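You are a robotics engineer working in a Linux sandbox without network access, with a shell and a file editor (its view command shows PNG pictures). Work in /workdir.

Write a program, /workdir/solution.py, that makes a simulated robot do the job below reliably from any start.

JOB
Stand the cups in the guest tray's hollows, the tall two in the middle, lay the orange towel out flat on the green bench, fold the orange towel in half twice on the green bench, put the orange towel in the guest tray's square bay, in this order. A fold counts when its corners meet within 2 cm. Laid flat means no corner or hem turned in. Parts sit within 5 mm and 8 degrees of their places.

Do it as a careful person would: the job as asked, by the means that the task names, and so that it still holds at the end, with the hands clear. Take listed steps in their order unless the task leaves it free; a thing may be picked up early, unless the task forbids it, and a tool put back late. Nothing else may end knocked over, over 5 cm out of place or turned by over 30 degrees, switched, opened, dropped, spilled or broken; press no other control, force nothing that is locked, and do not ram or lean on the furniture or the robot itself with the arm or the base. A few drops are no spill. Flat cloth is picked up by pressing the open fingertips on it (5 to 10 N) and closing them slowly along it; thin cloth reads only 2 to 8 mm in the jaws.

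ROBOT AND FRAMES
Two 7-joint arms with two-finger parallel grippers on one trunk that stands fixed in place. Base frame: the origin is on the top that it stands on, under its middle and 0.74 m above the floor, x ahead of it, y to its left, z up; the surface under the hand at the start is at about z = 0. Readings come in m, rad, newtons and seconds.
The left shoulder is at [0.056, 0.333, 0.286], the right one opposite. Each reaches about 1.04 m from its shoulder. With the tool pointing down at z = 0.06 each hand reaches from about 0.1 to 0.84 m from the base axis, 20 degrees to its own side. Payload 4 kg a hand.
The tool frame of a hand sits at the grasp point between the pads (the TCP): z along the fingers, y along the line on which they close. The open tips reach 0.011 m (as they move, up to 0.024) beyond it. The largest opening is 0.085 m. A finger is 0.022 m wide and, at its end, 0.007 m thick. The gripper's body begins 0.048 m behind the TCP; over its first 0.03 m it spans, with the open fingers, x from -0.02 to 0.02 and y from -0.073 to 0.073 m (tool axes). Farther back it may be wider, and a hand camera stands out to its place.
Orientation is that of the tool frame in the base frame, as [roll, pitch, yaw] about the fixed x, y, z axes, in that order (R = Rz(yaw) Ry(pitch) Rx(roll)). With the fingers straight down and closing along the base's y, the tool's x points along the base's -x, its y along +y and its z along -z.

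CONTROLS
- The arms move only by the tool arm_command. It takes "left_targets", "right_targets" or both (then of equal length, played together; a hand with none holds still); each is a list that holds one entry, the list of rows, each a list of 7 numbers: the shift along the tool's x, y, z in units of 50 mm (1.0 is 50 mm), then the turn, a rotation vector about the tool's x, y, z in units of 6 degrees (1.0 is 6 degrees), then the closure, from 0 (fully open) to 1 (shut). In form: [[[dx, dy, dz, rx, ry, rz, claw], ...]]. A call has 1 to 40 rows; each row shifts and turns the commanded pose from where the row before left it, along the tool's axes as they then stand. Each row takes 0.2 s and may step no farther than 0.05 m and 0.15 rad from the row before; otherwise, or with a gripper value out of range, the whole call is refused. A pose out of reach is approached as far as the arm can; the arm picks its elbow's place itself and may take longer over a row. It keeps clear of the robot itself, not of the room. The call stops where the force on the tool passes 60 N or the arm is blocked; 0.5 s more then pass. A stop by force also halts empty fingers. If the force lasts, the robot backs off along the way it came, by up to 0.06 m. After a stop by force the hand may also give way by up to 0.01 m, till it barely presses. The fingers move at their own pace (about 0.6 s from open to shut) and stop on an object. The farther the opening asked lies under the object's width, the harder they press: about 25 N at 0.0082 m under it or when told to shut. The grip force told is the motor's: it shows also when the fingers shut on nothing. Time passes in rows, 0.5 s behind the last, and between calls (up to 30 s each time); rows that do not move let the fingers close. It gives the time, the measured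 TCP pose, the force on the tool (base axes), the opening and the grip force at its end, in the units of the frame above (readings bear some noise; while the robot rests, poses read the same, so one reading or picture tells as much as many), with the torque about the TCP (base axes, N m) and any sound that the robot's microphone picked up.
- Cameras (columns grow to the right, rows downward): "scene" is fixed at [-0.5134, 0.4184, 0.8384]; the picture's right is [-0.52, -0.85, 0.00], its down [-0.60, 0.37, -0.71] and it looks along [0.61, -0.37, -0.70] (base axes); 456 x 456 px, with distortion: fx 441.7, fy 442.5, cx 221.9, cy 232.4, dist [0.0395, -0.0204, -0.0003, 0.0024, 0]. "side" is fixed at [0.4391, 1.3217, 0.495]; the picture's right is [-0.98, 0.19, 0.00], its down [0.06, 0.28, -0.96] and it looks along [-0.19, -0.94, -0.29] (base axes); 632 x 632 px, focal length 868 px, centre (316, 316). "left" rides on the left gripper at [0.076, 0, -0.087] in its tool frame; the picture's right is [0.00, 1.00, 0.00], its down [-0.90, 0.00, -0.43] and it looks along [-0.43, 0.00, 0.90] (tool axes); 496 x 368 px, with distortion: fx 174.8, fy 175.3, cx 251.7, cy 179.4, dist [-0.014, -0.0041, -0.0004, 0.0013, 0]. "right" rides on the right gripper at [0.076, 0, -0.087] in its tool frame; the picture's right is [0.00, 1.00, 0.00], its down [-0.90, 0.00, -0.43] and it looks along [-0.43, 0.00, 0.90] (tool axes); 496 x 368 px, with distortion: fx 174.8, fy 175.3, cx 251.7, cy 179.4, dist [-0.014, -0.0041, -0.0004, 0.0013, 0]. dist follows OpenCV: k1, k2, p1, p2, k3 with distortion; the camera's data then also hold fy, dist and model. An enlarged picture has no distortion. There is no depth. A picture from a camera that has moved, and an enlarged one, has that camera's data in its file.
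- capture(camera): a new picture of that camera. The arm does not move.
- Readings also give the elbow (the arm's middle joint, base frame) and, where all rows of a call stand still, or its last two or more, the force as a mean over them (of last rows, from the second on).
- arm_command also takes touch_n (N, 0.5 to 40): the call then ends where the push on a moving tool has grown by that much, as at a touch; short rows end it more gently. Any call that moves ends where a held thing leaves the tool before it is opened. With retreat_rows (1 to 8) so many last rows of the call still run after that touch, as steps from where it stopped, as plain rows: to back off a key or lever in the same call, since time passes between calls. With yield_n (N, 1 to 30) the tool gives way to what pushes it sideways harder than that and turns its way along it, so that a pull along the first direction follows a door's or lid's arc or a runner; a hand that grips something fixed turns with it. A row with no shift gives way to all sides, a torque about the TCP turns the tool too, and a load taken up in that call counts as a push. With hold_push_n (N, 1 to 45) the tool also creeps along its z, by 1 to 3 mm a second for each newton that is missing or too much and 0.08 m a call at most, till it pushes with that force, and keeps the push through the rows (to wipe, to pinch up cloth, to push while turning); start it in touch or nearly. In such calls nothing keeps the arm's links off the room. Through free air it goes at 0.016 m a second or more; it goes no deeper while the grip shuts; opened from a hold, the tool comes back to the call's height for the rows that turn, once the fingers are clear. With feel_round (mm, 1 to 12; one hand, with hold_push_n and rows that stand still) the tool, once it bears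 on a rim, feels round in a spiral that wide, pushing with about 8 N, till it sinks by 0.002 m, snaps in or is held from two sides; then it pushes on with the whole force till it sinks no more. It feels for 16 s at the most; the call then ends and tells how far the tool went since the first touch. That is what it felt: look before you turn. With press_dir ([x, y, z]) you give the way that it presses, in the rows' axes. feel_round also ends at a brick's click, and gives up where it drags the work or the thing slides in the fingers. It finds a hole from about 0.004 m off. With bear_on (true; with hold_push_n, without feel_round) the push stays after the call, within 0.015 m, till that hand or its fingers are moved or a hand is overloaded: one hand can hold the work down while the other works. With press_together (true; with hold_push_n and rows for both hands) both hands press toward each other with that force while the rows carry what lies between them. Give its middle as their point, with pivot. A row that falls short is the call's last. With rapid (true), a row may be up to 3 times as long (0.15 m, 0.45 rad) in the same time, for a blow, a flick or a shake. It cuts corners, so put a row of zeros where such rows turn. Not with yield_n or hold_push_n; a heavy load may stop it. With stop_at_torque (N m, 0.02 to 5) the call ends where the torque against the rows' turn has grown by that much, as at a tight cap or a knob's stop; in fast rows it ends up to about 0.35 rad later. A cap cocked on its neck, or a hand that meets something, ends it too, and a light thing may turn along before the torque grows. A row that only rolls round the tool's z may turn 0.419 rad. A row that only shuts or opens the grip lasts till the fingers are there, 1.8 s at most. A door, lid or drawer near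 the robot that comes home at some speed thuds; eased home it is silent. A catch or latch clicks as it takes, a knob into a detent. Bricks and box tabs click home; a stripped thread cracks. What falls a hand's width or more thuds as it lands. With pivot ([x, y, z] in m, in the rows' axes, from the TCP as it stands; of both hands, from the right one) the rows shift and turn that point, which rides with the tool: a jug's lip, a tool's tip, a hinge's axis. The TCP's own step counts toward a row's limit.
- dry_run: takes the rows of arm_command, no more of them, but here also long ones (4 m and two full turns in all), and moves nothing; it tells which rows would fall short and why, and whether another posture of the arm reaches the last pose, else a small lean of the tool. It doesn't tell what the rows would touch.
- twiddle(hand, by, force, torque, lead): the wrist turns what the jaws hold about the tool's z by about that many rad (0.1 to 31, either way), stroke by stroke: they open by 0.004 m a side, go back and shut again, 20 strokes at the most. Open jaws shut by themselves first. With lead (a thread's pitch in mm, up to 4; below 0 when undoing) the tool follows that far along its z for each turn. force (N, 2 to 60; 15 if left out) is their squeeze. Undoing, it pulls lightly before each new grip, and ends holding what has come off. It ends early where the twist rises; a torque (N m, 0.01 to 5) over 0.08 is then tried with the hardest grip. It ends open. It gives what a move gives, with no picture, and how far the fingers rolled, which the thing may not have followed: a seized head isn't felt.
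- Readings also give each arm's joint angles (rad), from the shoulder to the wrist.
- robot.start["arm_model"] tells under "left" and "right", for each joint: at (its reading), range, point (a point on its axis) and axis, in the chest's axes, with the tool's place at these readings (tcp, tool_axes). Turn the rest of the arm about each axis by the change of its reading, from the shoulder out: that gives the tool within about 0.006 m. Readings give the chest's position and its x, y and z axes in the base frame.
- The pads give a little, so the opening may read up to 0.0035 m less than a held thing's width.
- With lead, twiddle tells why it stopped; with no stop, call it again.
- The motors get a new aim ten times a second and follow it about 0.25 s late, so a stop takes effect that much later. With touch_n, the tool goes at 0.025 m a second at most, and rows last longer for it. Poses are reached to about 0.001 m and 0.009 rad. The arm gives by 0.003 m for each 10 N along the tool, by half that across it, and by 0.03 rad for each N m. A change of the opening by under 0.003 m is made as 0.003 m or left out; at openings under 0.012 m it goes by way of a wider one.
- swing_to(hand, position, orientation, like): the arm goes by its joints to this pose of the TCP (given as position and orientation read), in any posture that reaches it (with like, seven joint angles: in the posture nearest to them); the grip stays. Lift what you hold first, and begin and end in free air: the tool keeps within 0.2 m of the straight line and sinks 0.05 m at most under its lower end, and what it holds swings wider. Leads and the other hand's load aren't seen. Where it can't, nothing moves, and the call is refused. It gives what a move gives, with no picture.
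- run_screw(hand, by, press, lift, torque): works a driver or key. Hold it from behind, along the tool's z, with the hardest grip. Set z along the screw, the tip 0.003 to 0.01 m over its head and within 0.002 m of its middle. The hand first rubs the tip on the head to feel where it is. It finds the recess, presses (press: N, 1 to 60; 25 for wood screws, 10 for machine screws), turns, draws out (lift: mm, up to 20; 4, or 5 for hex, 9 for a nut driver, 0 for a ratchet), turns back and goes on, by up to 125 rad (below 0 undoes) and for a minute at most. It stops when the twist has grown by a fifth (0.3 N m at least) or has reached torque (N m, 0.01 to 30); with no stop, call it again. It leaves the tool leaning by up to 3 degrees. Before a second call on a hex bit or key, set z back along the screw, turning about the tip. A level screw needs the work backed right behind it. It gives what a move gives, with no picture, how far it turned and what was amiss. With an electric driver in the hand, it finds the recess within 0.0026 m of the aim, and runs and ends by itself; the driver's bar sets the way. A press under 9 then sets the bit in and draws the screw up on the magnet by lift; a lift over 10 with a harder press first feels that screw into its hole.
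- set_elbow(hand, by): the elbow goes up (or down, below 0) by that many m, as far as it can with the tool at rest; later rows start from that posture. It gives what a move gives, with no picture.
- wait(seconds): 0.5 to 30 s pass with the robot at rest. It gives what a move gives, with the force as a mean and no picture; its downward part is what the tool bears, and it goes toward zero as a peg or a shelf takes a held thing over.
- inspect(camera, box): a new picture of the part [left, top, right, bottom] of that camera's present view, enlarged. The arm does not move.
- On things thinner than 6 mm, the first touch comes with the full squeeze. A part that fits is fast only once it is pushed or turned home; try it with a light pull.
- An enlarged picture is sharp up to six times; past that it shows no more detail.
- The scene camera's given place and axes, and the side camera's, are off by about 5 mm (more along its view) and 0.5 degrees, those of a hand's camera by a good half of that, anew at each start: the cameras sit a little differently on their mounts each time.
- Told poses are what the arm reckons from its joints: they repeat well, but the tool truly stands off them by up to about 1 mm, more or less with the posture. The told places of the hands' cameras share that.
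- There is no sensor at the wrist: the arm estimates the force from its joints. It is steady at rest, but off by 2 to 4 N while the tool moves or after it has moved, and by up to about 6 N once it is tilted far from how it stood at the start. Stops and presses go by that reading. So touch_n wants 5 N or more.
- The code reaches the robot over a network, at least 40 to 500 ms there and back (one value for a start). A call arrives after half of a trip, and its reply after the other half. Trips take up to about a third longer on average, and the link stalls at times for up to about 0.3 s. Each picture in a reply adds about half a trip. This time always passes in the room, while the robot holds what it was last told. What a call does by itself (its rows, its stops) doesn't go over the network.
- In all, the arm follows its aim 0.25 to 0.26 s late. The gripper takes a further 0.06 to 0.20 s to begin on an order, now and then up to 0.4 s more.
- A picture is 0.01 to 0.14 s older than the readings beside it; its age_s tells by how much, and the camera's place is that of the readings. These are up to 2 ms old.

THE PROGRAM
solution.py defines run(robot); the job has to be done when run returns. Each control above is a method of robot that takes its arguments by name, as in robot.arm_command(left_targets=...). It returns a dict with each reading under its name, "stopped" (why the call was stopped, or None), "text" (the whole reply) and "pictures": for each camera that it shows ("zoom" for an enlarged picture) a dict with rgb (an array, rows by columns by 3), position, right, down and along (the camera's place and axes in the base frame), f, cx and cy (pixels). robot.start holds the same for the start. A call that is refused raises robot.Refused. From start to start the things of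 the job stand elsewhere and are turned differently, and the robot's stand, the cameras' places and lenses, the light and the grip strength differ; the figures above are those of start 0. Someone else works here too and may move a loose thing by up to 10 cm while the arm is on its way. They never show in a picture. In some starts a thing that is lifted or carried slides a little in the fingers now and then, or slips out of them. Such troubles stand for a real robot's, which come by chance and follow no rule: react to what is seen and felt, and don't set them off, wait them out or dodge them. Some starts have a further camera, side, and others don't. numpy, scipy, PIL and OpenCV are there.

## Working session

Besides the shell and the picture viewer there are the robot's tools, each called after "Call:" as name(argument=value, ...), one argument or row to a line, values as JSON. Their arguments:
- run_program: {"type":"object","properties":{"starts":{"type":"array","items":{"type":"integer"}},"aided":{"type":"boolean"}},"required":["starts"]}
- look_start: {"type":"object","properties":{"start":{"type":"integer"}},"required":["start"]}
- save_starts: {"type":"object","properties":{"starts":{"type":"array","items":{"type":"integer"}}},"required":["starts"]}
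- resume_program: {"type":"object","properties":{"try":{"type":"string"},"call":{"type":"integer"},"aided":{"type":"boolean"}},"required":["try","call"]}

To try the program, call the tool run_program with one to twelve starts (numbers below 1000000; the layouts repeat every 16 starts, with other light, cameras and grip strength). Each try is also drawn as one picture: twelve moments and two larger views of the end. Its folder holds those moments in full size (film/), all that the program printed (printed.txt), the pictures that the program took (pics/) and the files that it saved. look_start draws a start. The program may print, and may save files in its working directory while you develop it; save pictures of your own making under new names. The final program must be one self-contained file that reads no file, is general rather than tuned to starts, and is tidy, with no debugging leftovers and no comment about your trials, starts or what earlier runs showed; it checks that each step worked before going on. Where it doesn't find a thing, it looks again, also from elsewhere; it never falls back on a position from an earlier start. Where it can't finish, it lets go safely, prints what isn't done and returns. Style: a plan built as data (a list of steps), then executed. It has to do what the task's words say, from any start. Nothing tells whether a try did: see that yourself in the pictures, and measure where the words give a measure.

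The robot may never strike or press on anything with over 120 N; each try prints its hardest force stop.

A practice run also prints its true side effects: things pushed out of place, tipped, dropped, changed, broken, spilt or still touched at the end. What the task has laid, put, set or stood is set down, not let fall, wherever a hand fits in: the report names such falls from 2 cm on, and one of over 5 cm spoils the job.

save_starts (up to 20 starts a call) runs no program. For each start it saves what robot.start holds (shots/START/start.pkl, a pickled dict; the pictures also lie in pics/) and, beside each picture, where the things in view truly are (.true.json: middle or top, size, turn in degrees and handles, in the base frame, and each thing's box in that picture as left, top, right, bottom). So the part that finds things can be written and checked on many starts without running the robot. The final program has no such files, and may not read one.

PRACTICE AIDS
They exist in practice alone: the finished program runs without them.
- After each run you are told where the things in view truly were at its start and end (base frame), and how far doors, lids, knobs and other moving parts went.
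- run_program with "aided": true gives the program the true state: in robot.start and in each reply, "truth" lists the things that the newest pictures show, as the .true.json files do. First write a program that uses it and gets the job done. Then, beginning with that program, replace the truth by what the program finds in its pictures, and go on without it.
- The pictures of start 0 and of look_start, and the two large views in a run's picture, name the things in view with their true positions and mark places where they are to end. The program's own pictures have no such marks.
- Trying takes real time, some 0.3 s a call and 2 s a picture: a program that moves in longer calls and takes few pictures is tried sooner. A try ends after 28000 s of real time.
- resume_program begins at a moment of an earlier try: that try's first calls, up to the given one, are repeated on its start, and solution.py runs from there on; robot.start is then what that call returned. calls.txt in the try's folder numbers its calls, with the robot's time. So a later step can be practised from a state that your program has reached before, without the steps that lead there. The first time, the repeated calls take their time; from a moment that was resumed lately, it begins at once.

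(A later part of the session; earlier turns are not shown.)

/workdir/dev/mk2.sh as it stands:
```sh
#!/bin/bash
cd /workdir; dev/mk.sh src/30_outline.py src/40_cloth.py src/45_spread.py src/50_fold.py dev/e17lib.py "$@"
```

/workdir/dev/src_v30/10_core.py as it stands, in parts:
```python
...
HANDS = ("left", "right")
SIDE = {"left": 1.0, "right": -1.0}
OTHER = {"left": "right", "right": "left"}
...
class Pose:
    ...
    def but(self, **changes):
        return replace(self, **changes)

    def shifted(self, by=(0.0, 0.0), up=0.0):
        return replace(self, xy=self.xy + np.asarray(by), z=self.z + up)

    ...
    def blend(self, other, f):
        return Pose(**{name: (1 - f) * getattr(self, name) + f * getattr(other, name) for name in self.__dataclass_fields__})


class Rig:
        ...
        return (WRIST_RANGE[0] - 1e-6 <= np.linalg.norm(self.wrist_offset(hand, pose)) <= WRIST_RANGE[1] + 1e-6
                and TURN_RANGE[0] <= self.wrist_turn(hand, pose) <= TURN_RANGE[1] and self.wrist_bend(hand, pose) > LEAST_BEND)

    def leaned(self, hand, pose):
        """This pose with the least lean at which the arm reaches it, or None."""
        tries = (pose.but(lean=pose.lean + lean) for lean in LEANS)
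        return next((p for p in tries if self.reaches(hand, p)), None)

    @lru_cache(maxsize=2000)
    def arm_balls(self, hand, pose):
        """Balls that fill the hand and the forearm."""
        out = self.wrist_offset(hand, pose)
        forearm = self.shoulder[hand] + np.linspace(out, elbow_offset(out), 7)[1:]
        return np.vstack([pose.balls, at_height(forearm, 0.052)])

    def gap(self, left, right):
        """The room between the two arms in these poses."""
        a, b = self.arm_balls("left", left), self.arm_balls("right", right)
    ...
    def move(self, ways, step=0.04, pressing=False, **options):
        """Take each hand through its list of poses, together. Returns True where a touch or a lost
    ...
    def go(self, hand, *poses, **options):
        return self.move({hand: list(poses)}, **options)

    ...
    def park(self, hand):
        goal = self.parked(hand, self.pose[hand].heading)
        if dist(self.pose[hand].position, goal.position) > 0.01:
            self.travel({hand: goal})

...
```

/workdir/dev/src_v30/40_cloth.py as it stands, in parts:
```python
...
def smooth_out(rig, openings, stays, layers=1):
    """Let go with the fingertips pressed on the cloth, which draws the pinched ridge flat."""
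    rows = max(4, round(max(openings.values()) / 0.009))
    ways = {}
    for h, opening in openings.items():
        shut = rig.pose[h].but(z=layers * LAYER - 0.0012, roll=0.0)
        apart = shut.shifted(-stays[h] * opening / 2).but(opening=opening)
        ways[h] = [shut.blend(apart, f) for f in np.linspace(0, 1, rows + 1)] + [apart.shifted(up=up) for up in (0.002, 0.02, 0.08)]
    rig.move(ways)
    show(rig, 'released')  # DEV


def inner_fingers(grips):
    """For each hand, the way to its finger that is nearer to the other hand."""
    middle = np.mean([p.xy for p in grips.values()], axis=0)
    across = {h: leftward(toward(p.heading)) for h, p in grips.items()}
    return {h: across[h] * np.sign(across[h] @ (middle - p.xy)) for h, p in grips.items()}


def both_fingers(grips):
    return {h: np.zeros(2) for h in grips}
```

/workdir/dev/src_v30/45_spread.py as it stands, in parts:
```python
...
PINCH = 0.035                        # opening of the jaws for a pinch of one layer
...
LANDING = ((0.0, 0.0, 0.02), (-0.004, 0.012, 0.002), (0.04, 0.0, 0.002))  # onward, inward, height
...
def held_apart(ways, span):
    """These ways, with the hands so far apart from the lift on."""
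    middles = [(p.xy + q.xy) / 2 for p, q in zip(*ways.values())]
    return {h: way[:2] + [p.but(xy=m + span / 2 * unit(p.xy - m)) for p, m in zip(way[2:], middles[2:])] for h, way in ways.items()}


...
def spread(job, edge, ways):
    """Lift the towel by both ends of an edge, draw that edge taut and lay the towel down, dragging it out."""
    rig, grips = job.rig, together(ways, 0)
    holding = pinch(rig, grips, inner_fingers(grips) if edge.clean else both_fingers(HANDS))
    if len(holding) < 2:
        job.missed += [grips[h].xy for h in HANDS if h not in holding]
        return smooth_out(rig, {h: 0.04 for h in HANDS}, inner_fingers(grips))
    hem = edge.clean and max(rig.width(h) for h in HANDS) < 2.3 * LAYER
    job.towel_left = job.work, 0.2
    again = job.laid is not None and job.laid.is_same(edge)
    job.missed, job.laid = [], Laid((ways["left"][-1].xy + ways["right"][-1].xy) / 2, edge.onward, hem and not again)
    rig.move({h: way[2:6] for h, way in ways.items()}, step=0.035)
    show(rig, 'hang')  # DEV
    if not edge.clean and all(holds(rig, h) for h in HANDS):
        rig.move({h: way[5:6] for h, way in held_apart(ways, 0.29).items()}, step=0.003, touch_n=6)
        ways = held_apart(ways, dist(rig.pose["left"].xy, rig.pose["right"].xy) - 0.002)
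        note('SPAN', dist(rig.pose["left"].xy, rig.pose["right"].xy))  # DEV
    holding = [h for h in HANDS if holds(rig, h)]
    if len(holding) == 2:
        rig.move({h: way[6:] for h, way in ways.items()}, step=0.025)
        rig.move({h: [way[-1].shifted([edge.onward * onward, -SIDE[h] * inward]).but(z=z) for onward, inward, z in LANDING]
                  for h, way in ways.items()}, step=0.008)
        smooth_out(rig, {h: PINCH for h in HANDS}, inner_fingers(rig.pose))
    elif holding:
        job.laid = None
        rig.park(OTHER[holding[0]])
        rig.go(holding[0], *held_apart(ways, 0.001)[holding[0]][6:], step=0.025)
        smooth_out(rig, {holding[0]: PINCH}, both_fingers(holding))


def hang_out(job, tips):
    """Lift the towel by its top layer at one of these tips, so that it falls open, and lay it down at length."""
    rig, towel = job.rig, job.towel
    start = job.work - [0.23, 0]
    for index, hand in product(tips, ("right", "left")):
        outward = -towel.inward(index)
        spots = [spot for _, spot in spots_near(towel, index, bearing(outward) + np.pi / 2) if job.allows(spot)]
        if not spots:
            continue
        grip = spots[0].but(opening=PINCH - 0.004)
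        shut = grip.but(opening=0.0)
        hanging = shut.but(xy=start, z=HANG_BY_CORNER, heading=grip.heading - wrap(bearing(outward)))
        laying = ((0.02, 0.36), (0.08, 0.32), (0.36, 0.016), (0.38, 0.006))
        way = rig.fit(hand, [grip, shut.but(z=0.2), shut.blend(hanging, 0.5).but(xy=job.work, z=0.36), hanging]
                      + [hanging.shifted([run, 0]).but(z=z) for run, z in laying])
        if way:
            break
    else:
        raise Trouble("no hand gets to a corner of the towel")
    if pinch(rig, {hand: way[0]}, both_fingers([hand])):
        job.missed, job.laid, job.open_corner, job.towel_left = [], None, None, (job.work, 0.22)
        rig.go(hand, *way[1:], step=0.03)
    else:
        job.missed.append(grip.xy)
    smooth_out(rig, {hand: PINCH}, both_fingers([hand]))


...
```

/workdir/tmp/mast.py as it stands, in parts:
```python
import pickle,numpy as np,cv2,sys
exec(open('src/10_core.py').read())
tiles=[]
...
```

```bash
cd /workdir; for r in 030 036 038 040; do for d in runs/${r}_*; do grep -h "GAPS 1 " $d/log.txt | head -1 | python3 -c "
import sys,re,ast,numpy as np
for l in sys.stdin:
    m=re.match(r'GAPS (\S+) along (\[.*?\]) across (\[.*?\]) (\S+) (\S+) z (\[.*?\])',l); C=np.array([-np.array(ast.literal_eval(m[3])),ast.literal_eval(m[2]),ast.literal_eval(m[6])]).T
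    o=np.argsort(C[:,1]); out=[]
    for p in (o[:2],o[2:]):
        p=p[np.argsort(C[p,2],kind='stable')]; out.append((C[p[1]]-C[p[0]]).tolist())
    print('$d'[5:],'hem x',C[:,0].mean().round(),out)
"; done; done
```

```text
030_start0 hem x 376.0 [[-4, 8, 1], [-2, 2, 2]]
030_start1 hem x 375.0 [[-8, 5, 6], [-11, 3, 1]]
030_start10 hem x 485.0 [[-1, -3, 12], [2, -6, 4]]
030_start11 hem x 377.0 [[-10, 4, 2], [-9, 7, 2]]
030_start2 hem x 483.0 [[5, -2, 8], [6, -5, 2]]
030_start3 hem x 376.0 [[-8, 2, 0], [-9, 2, 1]]
030_start4 hem x 483.0 [[6, 5, 13], [1, -2, 8]]
030_start5 hem x 375.0 [[-8, 7, 1], [-8, 5, 1]]
030_start6 hem x 359.0 [[-12, 10, 6], [-10, 6, 2]]
030_start7 hem x 377.0 [[-14, 9, 3], [-7, 3, 4]]
030_start8 hem x 484.0 [[5, 1, 1], [-5, -6, 2]]
036_start1 hem x 375.0 [[-8, 5, 6], [-11, 3, 1]]
038_start0 hem x 483.0 [[7, 2, 3], [2, -1, 2]]
038_start1 hem x 472.0 [[0, -5, 1], [17, -15, 2]]
038_start10 hem x 484.0 [[2, 0, 4], [0, 1, 2]]
038_start11 hem x 483.0 [[4, -2, 4], [6, -8, 2]]
038_start12 hem x 478.0 [[5, -8, 4], [19, -13, 2]]
038_start3 hem x 483.0 [[5, -2, 1], [0, -9, 6]]
038_start4 hem x 484.0 [[36, 10, 3], [-2, 7, 6]]
038_start5 hem x 378.0 [[-6, 6, 1], [4, 5, 0]]
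038_start6 hem x 462.0 [[-6, 6, 0], [0, -6, 3]]
038_start7 hem x 480.0 [[5, -6, 8], [3, -10, 2]]
040_start0 hem x 378.0 [[-41, 17, 0], [-19, 11, 0]]
040_start10 hem x 485.0 [[5, -4, 6], [0, -5, 2]]
040_start11 hem x 484.0 [[7, -5, 5], [9, -9, 2]]
040_start2 hem x 482.0 [[8, -2, 5], [-2, -7, 12]]
040_start3 hem x 483.0 [[6, 0, 0], [5, -10, 5]]
040_start4 hem x 477.0 [[27, 6, 1], [-1, 1, 5]]
040_start5 hem x 482.0 [[6, 0, 1], [2, -7, 15]]
040_start6 hem x 359.0 [[-2, 3, 3], [-8, -1, 2]]
040_start7 hem x 481.0 [[8, 4, 1], [-1, -5, 2]]
040_start8 hem x 484.0 [[1, 4, 3], [-3, -2, 3]]
```

```bash
cd /workdir; cat > dev/trk.py <<'E'
"""trk.py RUN starts: corner offsets (x,y,z mm) by corner id relative to the lowest corner after fold 2"""
import sys,re,ast,numpy as np,glob
for k in sys.argv[2:]:
    o=None; print('start',k)
    for l in open(f'/workdir/runs/{sys.argv[1]}_start{k}/log.txt'):
        m=re.match(r'GAPS (\S+) along (\[.*?\]) across (\[.*?\]) (\S+) (\S+) z (\[.*?\])',l)
        if l.startswith('HELD') and o is not None: print('   ',l.strip())
        if not m: continue
        C=np.array([-np.array(ast.literal_eval(m[3])),ast.literal_eval(m[2]),ast.literal_eval(m[6])]).T
        if m[1]=='1':
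            s=np.argsort(C[:,1]); lo,hi=[p[np.argsort(C[p,2],kind='stable')] for p in (s[:2],s[2:])]; ends=(lo,hi)
        if m[1]=='2' and o is None:
            b,t=sorted(ends,key=lambda p:C[p,2].mean()); o=[b[0],b[1],t[1],t[0]]
        if o is not None: print(f'  {m[1]:8s}',C[o[0]].tolist(),*[(C[i]-C[o[0]]).tolist() for i in o[1:]],'top',m[5])
E
python3 dev/trk.py 040 8 10 11; python3 dev/trk.py 030 10 4
```

```text
start 8
  2        [503, -130, 3] [-1, 12, -2] [-4, -5, 2] [-2, -7, -1] top 0.02
  half     [503, -122, 2] [-1, 8, -1] [-4, -1, 5] [-2, -2, 1] top 0.014
  jogged   [503, -101, 2] [-1, 5, -1] [-4, -1, 6] [-3, -2, 1] top 0.014
  2        [503, -103, 4] [-1, 7, -3] [-4, -1, 3] [-3, -3, 1] top 0.014
    HELD [0.0035]
  pinched  [499, -106, 3] [1, 8, -2] [-4, -1, 3] [-3, -3, 0] top 0.039
  lifted   [509, -36, 3] [2, 9, -2] [-10, 4, 3] [-10, 2, 1] top 0.083
    HELD [0.0035]
  laid     [514, 141, 11] [0, 0, -4] [-11, 9, 3] [-14, 3, 0] top 0.055
  bay      [513, 141, 11] [1, 0, -4] [-9, 14, 5] [-13, 3, 1] top 0.03
  halfB    [513, 142, 8] [0, 1, -1] [-10, 14, 10] [-13, 4, 0] top 0.03
  joggedB  [513, 144, 8] [0, 1, -1] [-10, 13, 12] [-13, 5, 0] top 0.03
  bay      [512, 141, 10] [0, 1, -3] [-9, 15, 6] [-12, 4, 2] top 0.03
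start 10
  2        [488, -143, 1] [9, 18, 0] [11, 3, 2] [8, 7, 1] top 0.024
  half     [488, -124, 1] [9, 4, 7] [12, -1, 9] [9, 2, 10] top 0.032
  jogged   [489, -103, 1] [9, 4, 7] [12, -1, 10] [9, 2, 10] top 0.035
  2        [489, -120, 1] [10, 18, 0] [9, 7, 6] [7, 9, 3] top 0.024
    HELD [0.0095]
  pinched  [493, -123, 1] [10, 19, 1] [8, 7, 5] [6, 10, 2] top 0.03
  lifted   [506, -49, 1] [11, 19, 2] [10, 13, 7] [7, 14, 4] top 0.067
    HELD [0.0088]
  laid     [511, 124, 7] [9, 13, 2] [10, 24, 13] [8, 23, 8] top 0.034
  bay      [511, 124, 7] [9, 13, 2] [10, 24, 13] [8, 23, 8] top 0.028
  halfB    [511, 121, 7] [8, 13, 0] [10, 24, 9] [8, 23, 4] top 0.028
  joggedB  [511, 119, 7] [8, 13, 0] [10, 23, 9] [8, 23, 4] top 0.028
  bay      [510, 111, 7] [9, 12, 1] [10, 23, 12] [8, 22, 7] top 0.028
start 11
  2        [493, -84, 1] [10, 28, 0] [10, 5, 9] [-1, -4, 1] top 0.029
  ironed   [494, -98, 1] [9, 28, 0] [9, 5, 11] [-1, -4, 2] top 0.028
  half     [494, -81, 1] [9, 20, 0] [8, 5, 18] [-2, 0, 5] top 0.028
  jogged   [494, -55, 1] [9, 18, 0] [8, 4, 20] [-2, 0, 4] top 0.028
  2        [493, -60, 1] [11, 23, 0] [10, 7, 11] [-2, -1, 4] top 0.029
    HELD [0.0085]
  pinched  [493, -64, 1] [11, 25, 0] [10, 9, 10] [-2, 0, 3] top 0.043
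  lifted   [524, 21, 2] [6, 17, -1] [8, 18, 11] [-1, 2, 2] top 0.075
    HELD [0.004]
  laid     [525, 200, 10] [3, 0, -3] [10, 25, 11] [-1, 4, 2] top 0.053
  bay      [525, 200, 10] [3, 0, -3] [10, 24, 12] [-1, 3, 3] top 0.026
  ironedB  [525, 190, 10] [2, 1, -3] [10, 22, 9] [-2, 3, 3] top 0.025
  halfB    [525, 195, 12] [3, 0, -5] [12, 21, 8] [-2, 3, 1] top 0.025
  joggedB  [525, 200, 12] [3, 0, -5] [12, 21, 8] [-1, 2, 1] top 0.025
  bay      [525, 198, 10] [3, 1, -3] [12, 21, 10] [-1, 2, 4] top 0.024
start 10
  2        [485, -216, 1] [1, -3, 6] [-3, -3, 11] [-4, -2, 13] top 0.019
    HELD [0.0032]
  pinched  [486, -192, 1] [1, -4, 6] [-3, -2, 13] [4, 12, 12] top 0.062
  laid     [523, 164, 7] [1, -2, 6] [-3, 1, 13] [4, 17, 11] top 0.04
  bay      [523, 164, 7] [1, -2, 6] [-3, 0, 13] [4, 16, 11] top 0.028
start 4
  2        [483, -214, 1] [5, 2, 6] [0, -6, 9] [-5, -3, 14] top 0.022
    HELD [0.0089]
  2        [480, -226, 1] [6, 2, 6] [0, -5, 10] [5, 10, 11] top 0.021
    HELD [0.0043]
  pinched  [484, -213, 1] [6, 2, 7] [-1, -4, 11] [3, 13, 10] top 0.075
  laid     [526, 152, 7] [5, 6, 8] [-2, 1, 11] [2, 19, 10] top 0.054
  bay      [526, 152, 7] [5, 6, 8] [-2, 1, 11] [2, 19, 10] top 0.031
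```

```bash
cd /workdir; for d in 040_start12 038_start2 038_start8; do echo == $d; grep -B7 -A2 TROUBLE runs/$d/log.txt | cut -c1-420 | head -24; done; cat dev/passes.py | head -30
```

```text
== 040_start12
TOWEL pinched [[0.352, 0.024, 0.009], [0.396, -0.197, 0.026], [0.542, -0.192, 0.004], [0.56, 0.061, 0.007]] 0.75 0.035
  t 114.8 arm | l [0.5948,0.0299,0.3272] F[-0.7,-5.4,-1.7] w0.0024 g28.9 ez0.57 q[0.4,0.8,-0.3,0.5,0.2,1.8,2.6] | r [0.5954,-0.1892,0.3287] F[0.9,5.0,0.3] w0.0073 g4.1 ez0.62 q[-0.0,0.7,-0.6,0.9,0.4,1.6,2.7]  
TOWEL hang [[0.588, 0.034, 0.288], [0.595, -0.191, 0.307], [0.655, -0.195, 0.062], [0.662, 0.063, 0.088]] 0.22 0.315
  t 116.2 arm | l [0.5962,0.0435,0.3291] F[-0.5,0.0,-1.2] w0.0024 g29.2 ez0.58 q[0.4,0.8,-0.3,0.6,0.2,1.8,2.6] | r [0.5956,-0.2034,0.3297] F[-0.5,0.3,0.1] w0.0 g23.0 ez0.62 q[-0.0,0.7,-0.6,0.9,0.4,1.6,2.7] stopped in row 3 (right hand): the held thing left the tool; the commanded pose is now the 
SPAN 0.2471
  t 119.8 arm | l [0.5962,0.0435,0.329] F[-0.7,-0.3,-0.7] w0.0024 g29.2 ez0.58 q[0.4,0.8,-0.3,0.6,0.2,1.8,2.6] | r [0.3802,-0.4799,0.2311] F[-0.4,0.2,1.8] w0.0847 g0.1 ez0.70 q[-0.8,0.2,-0.5,1.9,0.1,1.0,2.8]  
  t 121.9 arm | l [0.5945,-0.0513,0.3052] F[0.2,-1.2,0.2] w0.0024 g28.7 ez0.48 q[0.6,1.1,-0.2,0.0,0.2,2.0,2.5] | r [0.3801,-0.48,0.2312] F[-0.2,0.1,2.0] w0.0847 g0.1 ez0.70 q[-0.8,0.2,-0.5,1.9,0.1,1.1,2.8]  {'left hand out of reach, approached as far as the arm can': 'row 5 (row 5: joint 4 at its end (1 is at the shoulder); short by 0.008 m and 0.0 rad)'}
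TROUBLE lay the towel flat an arm did not get to its pose
  t 124.7 arm | l [0.4495,-0.0798,0.3417] F[0.5,-0.7,-0.3] w0.0851 g0.1 ez0.62 q[0.7,0.7,-0.3,0.8,0.2,1.7,2.3] | r [0.3801,-0.4799,0.2311] F[0.3,0.2,2.1] w0.0847 g0.0 ez0.70 q[-0.8,0.2,-0.5,1.9,0.1,1.1,2.8]  
  t 128.0 arm | l [0.5008,-0.0431,0.3408] F[0.0,-0.7,0.2] w0.0851 g0.0 ez0.61 q[0.6,0.7,-0.3,0.8,0.2,1.7,2.3] | r [0.3802,-0.48,0.2311] F[0.1,-0.1,2.1] w0.0847 g0.1 ez0.70 q[-0.8,0.2,-0.5,1.9,0.1,1.1,2.8]  
== 038_start2
HELD [0.0032, 0.008]
TOWEL pinched [[0.32, -0.059, 0.014], [0.269, -0.047, 0.012], [0.323, -0.031, 0.023], [0.53, -0.062, 0.015]] 0.31 0.045
  t 74.7 arm | l [0.5944,0.0424,0.3285] F[-0.6,-0.4,0.2] w0.0028 g45.2 ez0.58 q[0.5,0.8,-0.0,0.6,0.0,1.7,1.3] | r [0.5957,-0.202,0.3283] F[0.0,-0.2,-0.7] w0.0024 g45.0 ez0.62 q[-0.0,0.7,-0.6,0.9,0.4,1.6,2.7]  
TOWEL hang [[0.589, -0.161, 0.291], [0.589, -0.207, 0.29], [0.56, -0.155, 0.301], [0.581, 0.046, 0.298]] 0.29 0.326
  t 77.1 arm | l [0.5948,0.0645,0.3293] F[-0.2,-2.1,1.2] w0.0028 g44.6 ez0.59 q[0.4,0.7,-0.0,0.7,0.0,1.7,1.4] | r [0.5947,-0.2236,0.3292] F[-1.2,1.4,0.1] w0.0024 g44.9 ez0.62 q[-0.1,0.6,-0.6,1.0,0.3,1.6,2.7]  
SPAN 0.29
  t 82.0 arm | l [0.3123,0.0606,0.0679] F[8.0,1.6,29.8] w0.0028 g44.1 ez0.65 q[0.8,0.5,-0.1,2.1,0.1,0.5,0.9] | r [0.3047,-0.2256,0.0542] F[1.1,1.8,1.4] w0.0024 g45.3 ez0.66 q[0.1,0.5,-0.4,2.4,0.6,0.3,2.1]  
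TROUBLE lay the towel flat an arm did not get to its pose
  t 84.8 arm | l [0.305,0.0641,0.0951] F[-0.3,0.4,-0.2] w0.0188 g0.0 ez0.66 q[0.7,0.5,-0.1,2.1,0.1,0.6,0.9] | r [0.3052,-0.2256,0.0544] F[1.1,0.8,1.6] w0.0024 g44.7 ez0.66 q[0.1,0.5,-0.4,2.4,0.6,0.4,2.1]  
  t 86.8 arm | l [0.3049,0.064,0.0949] F[-0.3,0.3,-0.1] w0.0188 g0.1 ez0.66 q[0.7,0.5,-0.1,2.1,0.1,0.6,0.9] | r [0.3051,-0.2243,0.1087] F[-0.4,0.1,-0.3] w0.0183 g0.1 ez0.68 q[-0.1,0.3,-0.6,2.3,0.4,0.6,2.3]  
--
TOWEL pinched [[0.383, 0.026, 0.011], [0.437, -0.188, 0.018], [0.445, -0.117, 0.031], [0.552, 0.07, 0.003]] 0.52 0.038
  t 213.4 arm | l [0.5956,0.0381,0.329] F[-1.7,-0.3,-0.4] w0.0024 g31.2 ez0.57 q[0.4,0.8,-0.4,0.6,0.3,1.8,2.8] | r [0.5947,-0.199,0.3285] F[0.5,2.7,0.7] w0.0008 g36.4 ez0.63 q[0.2,0.6,0.0,1.0,-0.0,1.6,-2.3]  
TOWEL hang [[0.582, 0.049, 0.292], [0.588, -0.167, 0.299], [0.617, -0.199, 0.069], [0.659, 0.054, 0.086]] 0.17 0.32
  t 215.1 arm | l [0.5957,0.0433,0.3282] F[-0.5,0.6,0.6] w0.0024 g31.2 ez0.57 q[0.4,0.8,-0.4,0.6,0.3,1.8,2.8] | r [0.5958,-0.2019,0.329] F[-0.8,2.4,0.9] w0.0 g24.9 ez0.63 q[0.2,0.6,0.0,1.0,-0.0,1.6,-2.3] stopped in row 4 (left hand): the force on the tool changed by as much as was asked; the c 
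SPAN 0.2453
  t 218.3 arm | l [0.5953,0.0421,0.3284] F[-0.6,0.1,0.6] w0.0024 g31.2 ez0.57 q[0.4,0.8,-0.4,0.6,0.3,1.8,2.8] | r [0.3783,-0.4795,0.2319] F[-0.5,0.5,-0.1] w0.0853 g0.1 ez0.70 q[-0.3,0.2,0.2,1.9,-0.0,1.1,-1.6]  
  t 220.5 arm | l [0.5949,-0.0534,0.3062] F[-0.2,-0.4,1.2] w0.0024 g31.7 ez0.48 q[0.6,1.1,-0.4,0.1,0.4,2.0,2.8] | r [0.3781,-0.4794,0.2317] F[-1.1,0.7,-0.2] w0.0853 g0.0 ez0.70 q[-0.3,0.2,0.2,1.9,-0.0,1.1,-1.6]  {'left hand out of reach, approached as far as the arm can': 'row 5 (row 5: joint 4 at its end (1 is at the shoulder); short by 0.007 m and 0.0 rad)'}
TROUBLE lay the towel flat an arm did not get to its pose
  t 223.1 arm | l [0.4498,-0.08,0.341] F[-0.4,-0.3,0.4] w0.0853 g0.1 ez0.61 q[0.6,0.7,-0.4,0.8,0.3,1.7,2.3] | r [0.3781,-0.4794,0.2316] F[-1.0,0.9,0.0] w0.0853 g0.0 ez0.70 q[-0.3,0.2,0.2,1.9,-0.0,1.1,-1.6]  
  t 225.8 arm | l [0.5,-0.0158,0.3403] F[-0.2,0.5,0.8] w0.0853 g0.2 ez0.62 q[0.5,0.7,-0.4,0.9,0.2,1.7,2.3] | r [0.3781,-0.4794,0.2317] F[-1.2,0.9,-0.1] w0.0853 g0.0 ez0.70 q[-0.3,0.2,0.2,1.9,-0.0,1.1,-1.6]  
== 038_start8
  t 159.1 arm | l [0.5952,0.0493,0.3288] F[0.3,-0.1,-1.4] w0.0086 g19.7 ez0.59 q[0.4,0.8,-0.1,0.6,0.1,1.7,1.6] | r [0.5948,-0.2076,0.3288] F[0.2,2.2,0.7] w0.0043 g6.1 ez0.64 q[0.2,0.6,-0.1,1.0,0.0,1.6,1.8]  
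TOWEL hang [[0.6, -0.058, 0.153], [0.58, 0.01, 0.286], [0.61, -0.087, 0.17], [0.583, -0.193, 0.284]] 0.2 0.327
  t 161.0 arm | l [0.5943,0.0649,0.3287] F[-1.2,-2.1,0.8] w0.0086 g19.8 ez0.59 q[0.4,0.8,-0.1,0.7,0.1,1.7,1.6] | r [0.5945,-0.2243,0.3291] F[0.5,3.1,-0.4] w0.0043 g5.4 ez0.64 q[0.2,0.6,-0.1,1.0,0.0,1.6,1.9]  
SPAN 0.29
  t 165.7 arm | l [0.3042,0.0655,0.0531] F[-0.3,-1.7,-0.6] w0.0086 g19.6 ez0.64 q[0.7,0.6,-0.1,2.1,0.1,0.5,1.1] | r [0.3037,-0.2245,0.054] F[-1.0,3.9,-0.4] w0.0043 g5.8 ez0.67 q[0.4,0.4,-0.1,2.4,0.1,0.3,1.6]  
  t 171.2 arm | l [0.2658,0.0635,0.027] F[1.9,-1.4,2.8] w0.009 g19.7 ez0.63 q[0.8,0.6,-0.1,2.2,0.1,0.3,1.0] | r [0.2649,-0.2231,0.0276] F[-0.3,3.8,5.6] w0.0043 g5.6 ez0.61 q[-0.1,0.7,-0.8,2.5,1.4,0.5,0.1]  
  t 174.5 arm | l [0.2587,0.0671,0.0259] F[1.4,-3.6,5.6] w0.0168 g0.9 ez0.64 q[0.9,0.6,-0.1,2.2,0.1,0.3,1.0] | r [0.2625,-0.225,0.0273] F[-0.8,3.0,9.6] w0.0172 g0.1 ez0.42 q[-0.4,1.3,-1.5,2.5,1.4,1.3,-0.0]  {'right hand out of reach, approached as far as the arm can': 'row 3 (row 3: joint 4 at its end (1 is at the shoulder); short by 0.006 m and 0.0 rad)'}
TROUBLE lay the towel flat an arm did not get to its pose
  t 177.1 arm | l [0.2572,0.0696,0.1058] F[-1.2,-0.1,-0.5] w0.0331 g0.2 ez0.68 q[0.8,0.4,-0.2,2.2,0.1,0.6,1.1] | r [0.2624,-0.2251,0.0273] F[-0.7,2.9,9.3] w0.0172 g0.1 ez0.42 q[-0.4,1.3,-1.5,2.5,1.4,1.3,-0.0]  
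  t 180.2 arm | l [0.257,0.0696,0.1053] F[-1.1,0.0,-0.7] w0.0331 g0.1 ez0.68 q[0.8,0.4,-0.2,2.2,0.1,0.6,1.1] | r [0.2626,-0.2264,0.1041] F[0.4,3.8,-0.1] w0.0335 g0.1 ez0.48 q[-0.5,1.1,-1.8,2.4,1.1,1.3,0.1]  
import sys,re,ast,glob,numpy as np
run=sys.argv[1]
for k in sys.argv[2].split(','):
    print('==',k); last=''
    for l in open(f'/workdir/runs/{run}_start{k}/log.txt'):
        if l.startswith('EDGE'):
            l=l.replace('np.float64','').replace('array','')
            P=re.findall(r'xy=\(\[(.*?)\]\).*?heading=\(?([-\d.e]+).*?lean=\(?([-\d.e]+)',l)
            print(' ',l.split()[1],*[f"{np.round([float(x) for x in p[0].split(',')],3).tolist()} h{np.degrees(float(p[1])):.0f} lean{np.degrees(float(p[2])):.0f} |" for p in P],end=' ')
        if l.startswith('HELD'): print(l.strip(),end=' ')
        if l.startswith('TOWEL released'): print('ends',re.findall(r'\| \w (\[.*?\])',last),'\n     ',l.strip()[15:])
        if l.startswith('  t'): last=l
```

```bash
cd /workdir; cp -r src dev/src_v40; python3 - <<'E'
s=open('src/45_spread.py').read()
old=s[s.index("    if len(holding) == 2:\n        rig.move({h: way[6:]"):s.index("def hang_out")]
new='''    if len(holding) == 2:
        rig.move({h: rig.eased(h, way[6:]) for h, way in ways.items()}, step=0.025)
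        rig.move({h: rig.eased(h, [way[-1].shifted([edge.onward * onward, -SIDE[h] * inward]).but(z=z) for onward, inward, z in LANDING])
                  for h, way in ways.items()}, step=0.008)
        smooth_out(rig, {h: PINCH for h in HANDS}, inner_fingers(rig.pose))
    elif holding:
        job.laid, hand = None, holding[0]
        rig.park(OTHER[hand])
        rig.go(hand, *rig.eased(hand, held_apart(ways, 0.12)[hand][6:]), step=0.025)
        smooth_out(rig, {hand: PINCH}, both_fingers(holding))


'''
s=s.replace(old,new); open('src/45_spread.py','w').write(s)
s=open('src/10_core.py').read()
s=s.replace('''    @lru_cache(maxsize=2000)
    def arm_balls''','''    def eased(self, hand, poses):
        return [self.leaned(hand, p) or p for p in poses]

    @lru_cache(maxsize=2000)
    def arm_balls''')
open('src/10_core.py','w').write(s)
s=open('src/40_cloth.py').read()
s=s.replace('''        ways[h] = [shut.blend(apart, f) for f in np.linspace(0, 1, rows + 1)] + [apart.shifted(up=up) for up in (0.002, 0.02, 0.08)]
''','''        ways[h] = rig.eased(h, [shut.blend(apart, f) for f in np.linspace(0, 1, rows + 1)]
                            + [apart.shifted(up=up) for up in (0.002, 0.02, 0.08)])
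''')
open('src/40_cloth.py','w').write(s)
E
cat src/20_tray.py | sed -n 1,60p; python3 dev/passes.py 040 1,12
```

```text
# ---------------------------------------------------------------- seeing the tray

TRAY_HALF = np.array([0.132, 0.122])
TRAY_SIDES = np.array([[1.0, 0], [0, 1], [-1, 0], [0, -1]])
TRAY_TOP, HOLLOW_FLOOR, BAY_FLOOR = 0.018, 0.01, 0.006
BAY, BAY_HALF = np.array([0.032, 0.0]), np.array([0.09, 0.11])
HOLLOWS = ((-0.094, -0.027, 0.0175), (-0.094, 0.027, 0.0175), (-0.094, -0.088, 0.0225), (-0.094, 0.088, 0.0225))  # x, y, radius


@dataclass(frozen=True)
class Tray:
    """The tray, by its middle and the direction from its hollows to its bay."""
    centre: np.ndarray
    yaw: float

    @property
    def axes(self):
        return np.array([toward(self.yaw), leftward(toward(self.yaw))])

    @property
    def bay(self):
        return self.place(BAY)

    def place(self, local):
        return self.centre + np.asarray(local) @ self.axes

    def local(self, xy):
        return (xy - self.centre) @ self.axes.T

    def covers(self, xy, margin):
        return np.all(np.abs(self.local(xy)) < TRAY_HALF + margin, axis=-1)

    def in_bay(self, xy, margin):
        return np.all(np.abs(self.local(xy) - BAY) < BAY_HALF + margin, axis=-1)

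    def floor(self, xy):
        """The height at which a cup would stand at this place."""
        if min(dist(self.local(xy), hollow[:2]) for hollow in HOLLOWS) < 0.006:
            return HOLLOW_FLOOR
        return BAY_FLOOR if self.in_bay(xy, -0.01) else TRAY_TOP if self.covers(xy, 0.0) else 0.0


def spot_tray(picture, centre):
    """The wooden rectangle of the tray's size on the green bench, roughly; or None."""
    view = TopView(picture, centre, 0.48, TRAY_TOP, 0.004)
    wood = view.seen & (view.red > 0.2) & (view.red < 0.46) & (view.yellow > 0.1)
    offsets, best = view.cell * (np.stack(np.indices((101, 101)), axis=-1) - 50), (0.55, None)
    for yaw in np.radians(range(0, 180, 3)):
        covers = Tray(np.zeros(2), yaw).covers
        rim, round_it = covers(offsets, 0) & ~covers(offsets, -0.016), covers(offsets, 0.02) & ~covers(offsets, 0.004)
        score = cv2.filter2D(np.float32(wood), -1, np.float32(rim / rim.sum() - round_it / round_it.sum()), borderType=cv2.BORDER_CONSTANT)
        if score.max() > best[0]:
            best = score.max(), Tray(view.grid.reshape(-1, 2)[score.argmax()], yaw)
    return best[1]


def tray_border(picture, tray, search):
    """Where wood meets bench near the tray's sides in an enlarged picture, as rows of column, row, height and side."""
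    rows, out = [], np.arange(-search - 0.004, search + 0.004, 0.0004)
== 1
  False [0.417, -0.184] h90 lean0 | [0.284, -0.24] h-60 lean17 | HELD [0.0022, 0.0022] ends ['[0.5652,0.0344,0.1016]', '[0.5587,-0.1949,0.1011]'] 
      [[0.354, 0.046, 0.006], [0.384, -0.223, 0.001], [0.551, -0.19, 0.002], [0.585, 0.056, 0.015]] 0.81 0.02
  True [0.583, 0.031] h2 lean-7 | [0.589, -0.186] h2 lean-7 | HELD [0.0033, 0.0048] ends ['[0.56,0.0326,0.1]', '[0.5602,-0.1919,0.1018]'] 
      [[0.375, 0.049, 0.004], [0.365, -0.221, 0.001], [0.523, -0.198, 0.021], [0.562, 0.058, 0.007]] 0.75 0.021
  False [0.379, 0.024] h-17 lean0 | [0.375, -0.196] h-2 lean0 | HELD [0.0019, 0.0022] ends ['[0.2686,0.0496,0.1026]', '[0.2643,-0.2099,0.1022]'] 
      [[0.242, 0.037, 0.001], [0.251, -0.228, 0.001], [0.515, -0.192, 0.001], [0.482, 0.069, 0.014]] 0.92 0.017
  False [0.479, 0.045] h7 lean0 | [0.503, -0.172] h-8 lean0 | HELD [0.0063, 0.0048] ends ['[0.3802,0.4805,0.2314]', '[0.5203,-0.0808,0.1036]'] 
      [[0.238, -0.174, 0.001], [0.334, -0.151, 0.001], [0.538, -0.078, 0.001], [0.318, -0.042, 0.02]] 0.45 0.034
  False [0.3, -0.014] h131 lean0 | [0.505, -0.077] h-109 lean0 | HELD [0.0022, 0.0015] ends ['[0.5445,0.0468,0.1024]', '[0.5592,-0.2155,0.1014]'] 
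      [[0.393, 0.1, 0.001], [0.342, -0.156, 0.001], [0.582, -0.232, 0.007], [0.521, 0.017, 0.001]] 0.81 0.013
  False [0.567, 0.026] h17 lean0 | [0.564, -0.214] h-298 lean0 | HELD [0.0, 0.0022] ends ['[0.562,0.0458,0.1019]', '[0.5814,-0.2244,0.1027]'] 
      [[0.395, 0.091, 0.001], [0.348, -0.161, 0.001], [0.59, -0.24, 0.003], [0.535, -0.003, 0.006]] 0.84 0.013
== 12
  False [0.525, -0.154] h110 lean0 | [0.414, -0.243] h-85 lean0 | HELD [0.0033, 0.0] ends ['[0.5427,-0.1472,0.1022]', '[0.3945,-0.2442,0.1026]'] 
      [[0.437, -0.058, 0.001], [0.411, -0.132, 0.001], [0.348, -0.217, 0.003], [0.585, -0.135, 0.012]] 0.29 0.053
  False [0.545, -0.141] h79 lean0 | [0.375, -0.22] h-71 lean0 | HELD [0.0029, 0.0015] ends ['[0.5688,0.0382,0.1016]', '[0.56,-0.1999,0.1036]'] 
      [[0.348, 0.051, 0.006], [0.39, -0.203, 0.001], [0.551, -0.197, 0.003], [0.56, 0.06, 0.007]] 0.8 0.017
  False [0.359, 0.024] h10 lean0 | [0.395, -0.198] h10 lean0 | HELD [0.0024, 0.0073]   False [0.68, -0.019] h17 lean-14 | [0.473, -0.041] h-103 lean14 | HELD [0.0035, 0.0024] ends ['[0.2803,0.0357,0.0992]', '[0.2596,-0.2089,0.1017]'] 
      [[0.249, -0.226, 0.002], [0.386, -0.058, 0.005], [0.32, 0.014, 0.003], [0.353, -0.022, 0.001]] 0.35 0.045
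  False [0.377, -0.069] h-13 lean0 | [0.261, -0.19] h-43 lean13 | HELD [0.0015, 0.0024] ends ['[0.5512,0.0205,0.1005]', '[0.56,-0.1828,0.1024]'] 
      [[0.565, -0.206, 0.001], [0.548, 0.026, 0.001], [0.42, 0.0, 0.002], [0.302, -0.18, 0.001]] 0.72 0.034
HELD [0.002] ends ['[0.3799,0.4805,0.2315]', '[0.5799,-0.0805,0.1034]'] 
      [[0.444, -0.05, 0.004], [0.265, -0.087, 0.001], [0.448, -0.078, 0.001], [0.61, -0.08, 0.003]] 0.63 0.037
```

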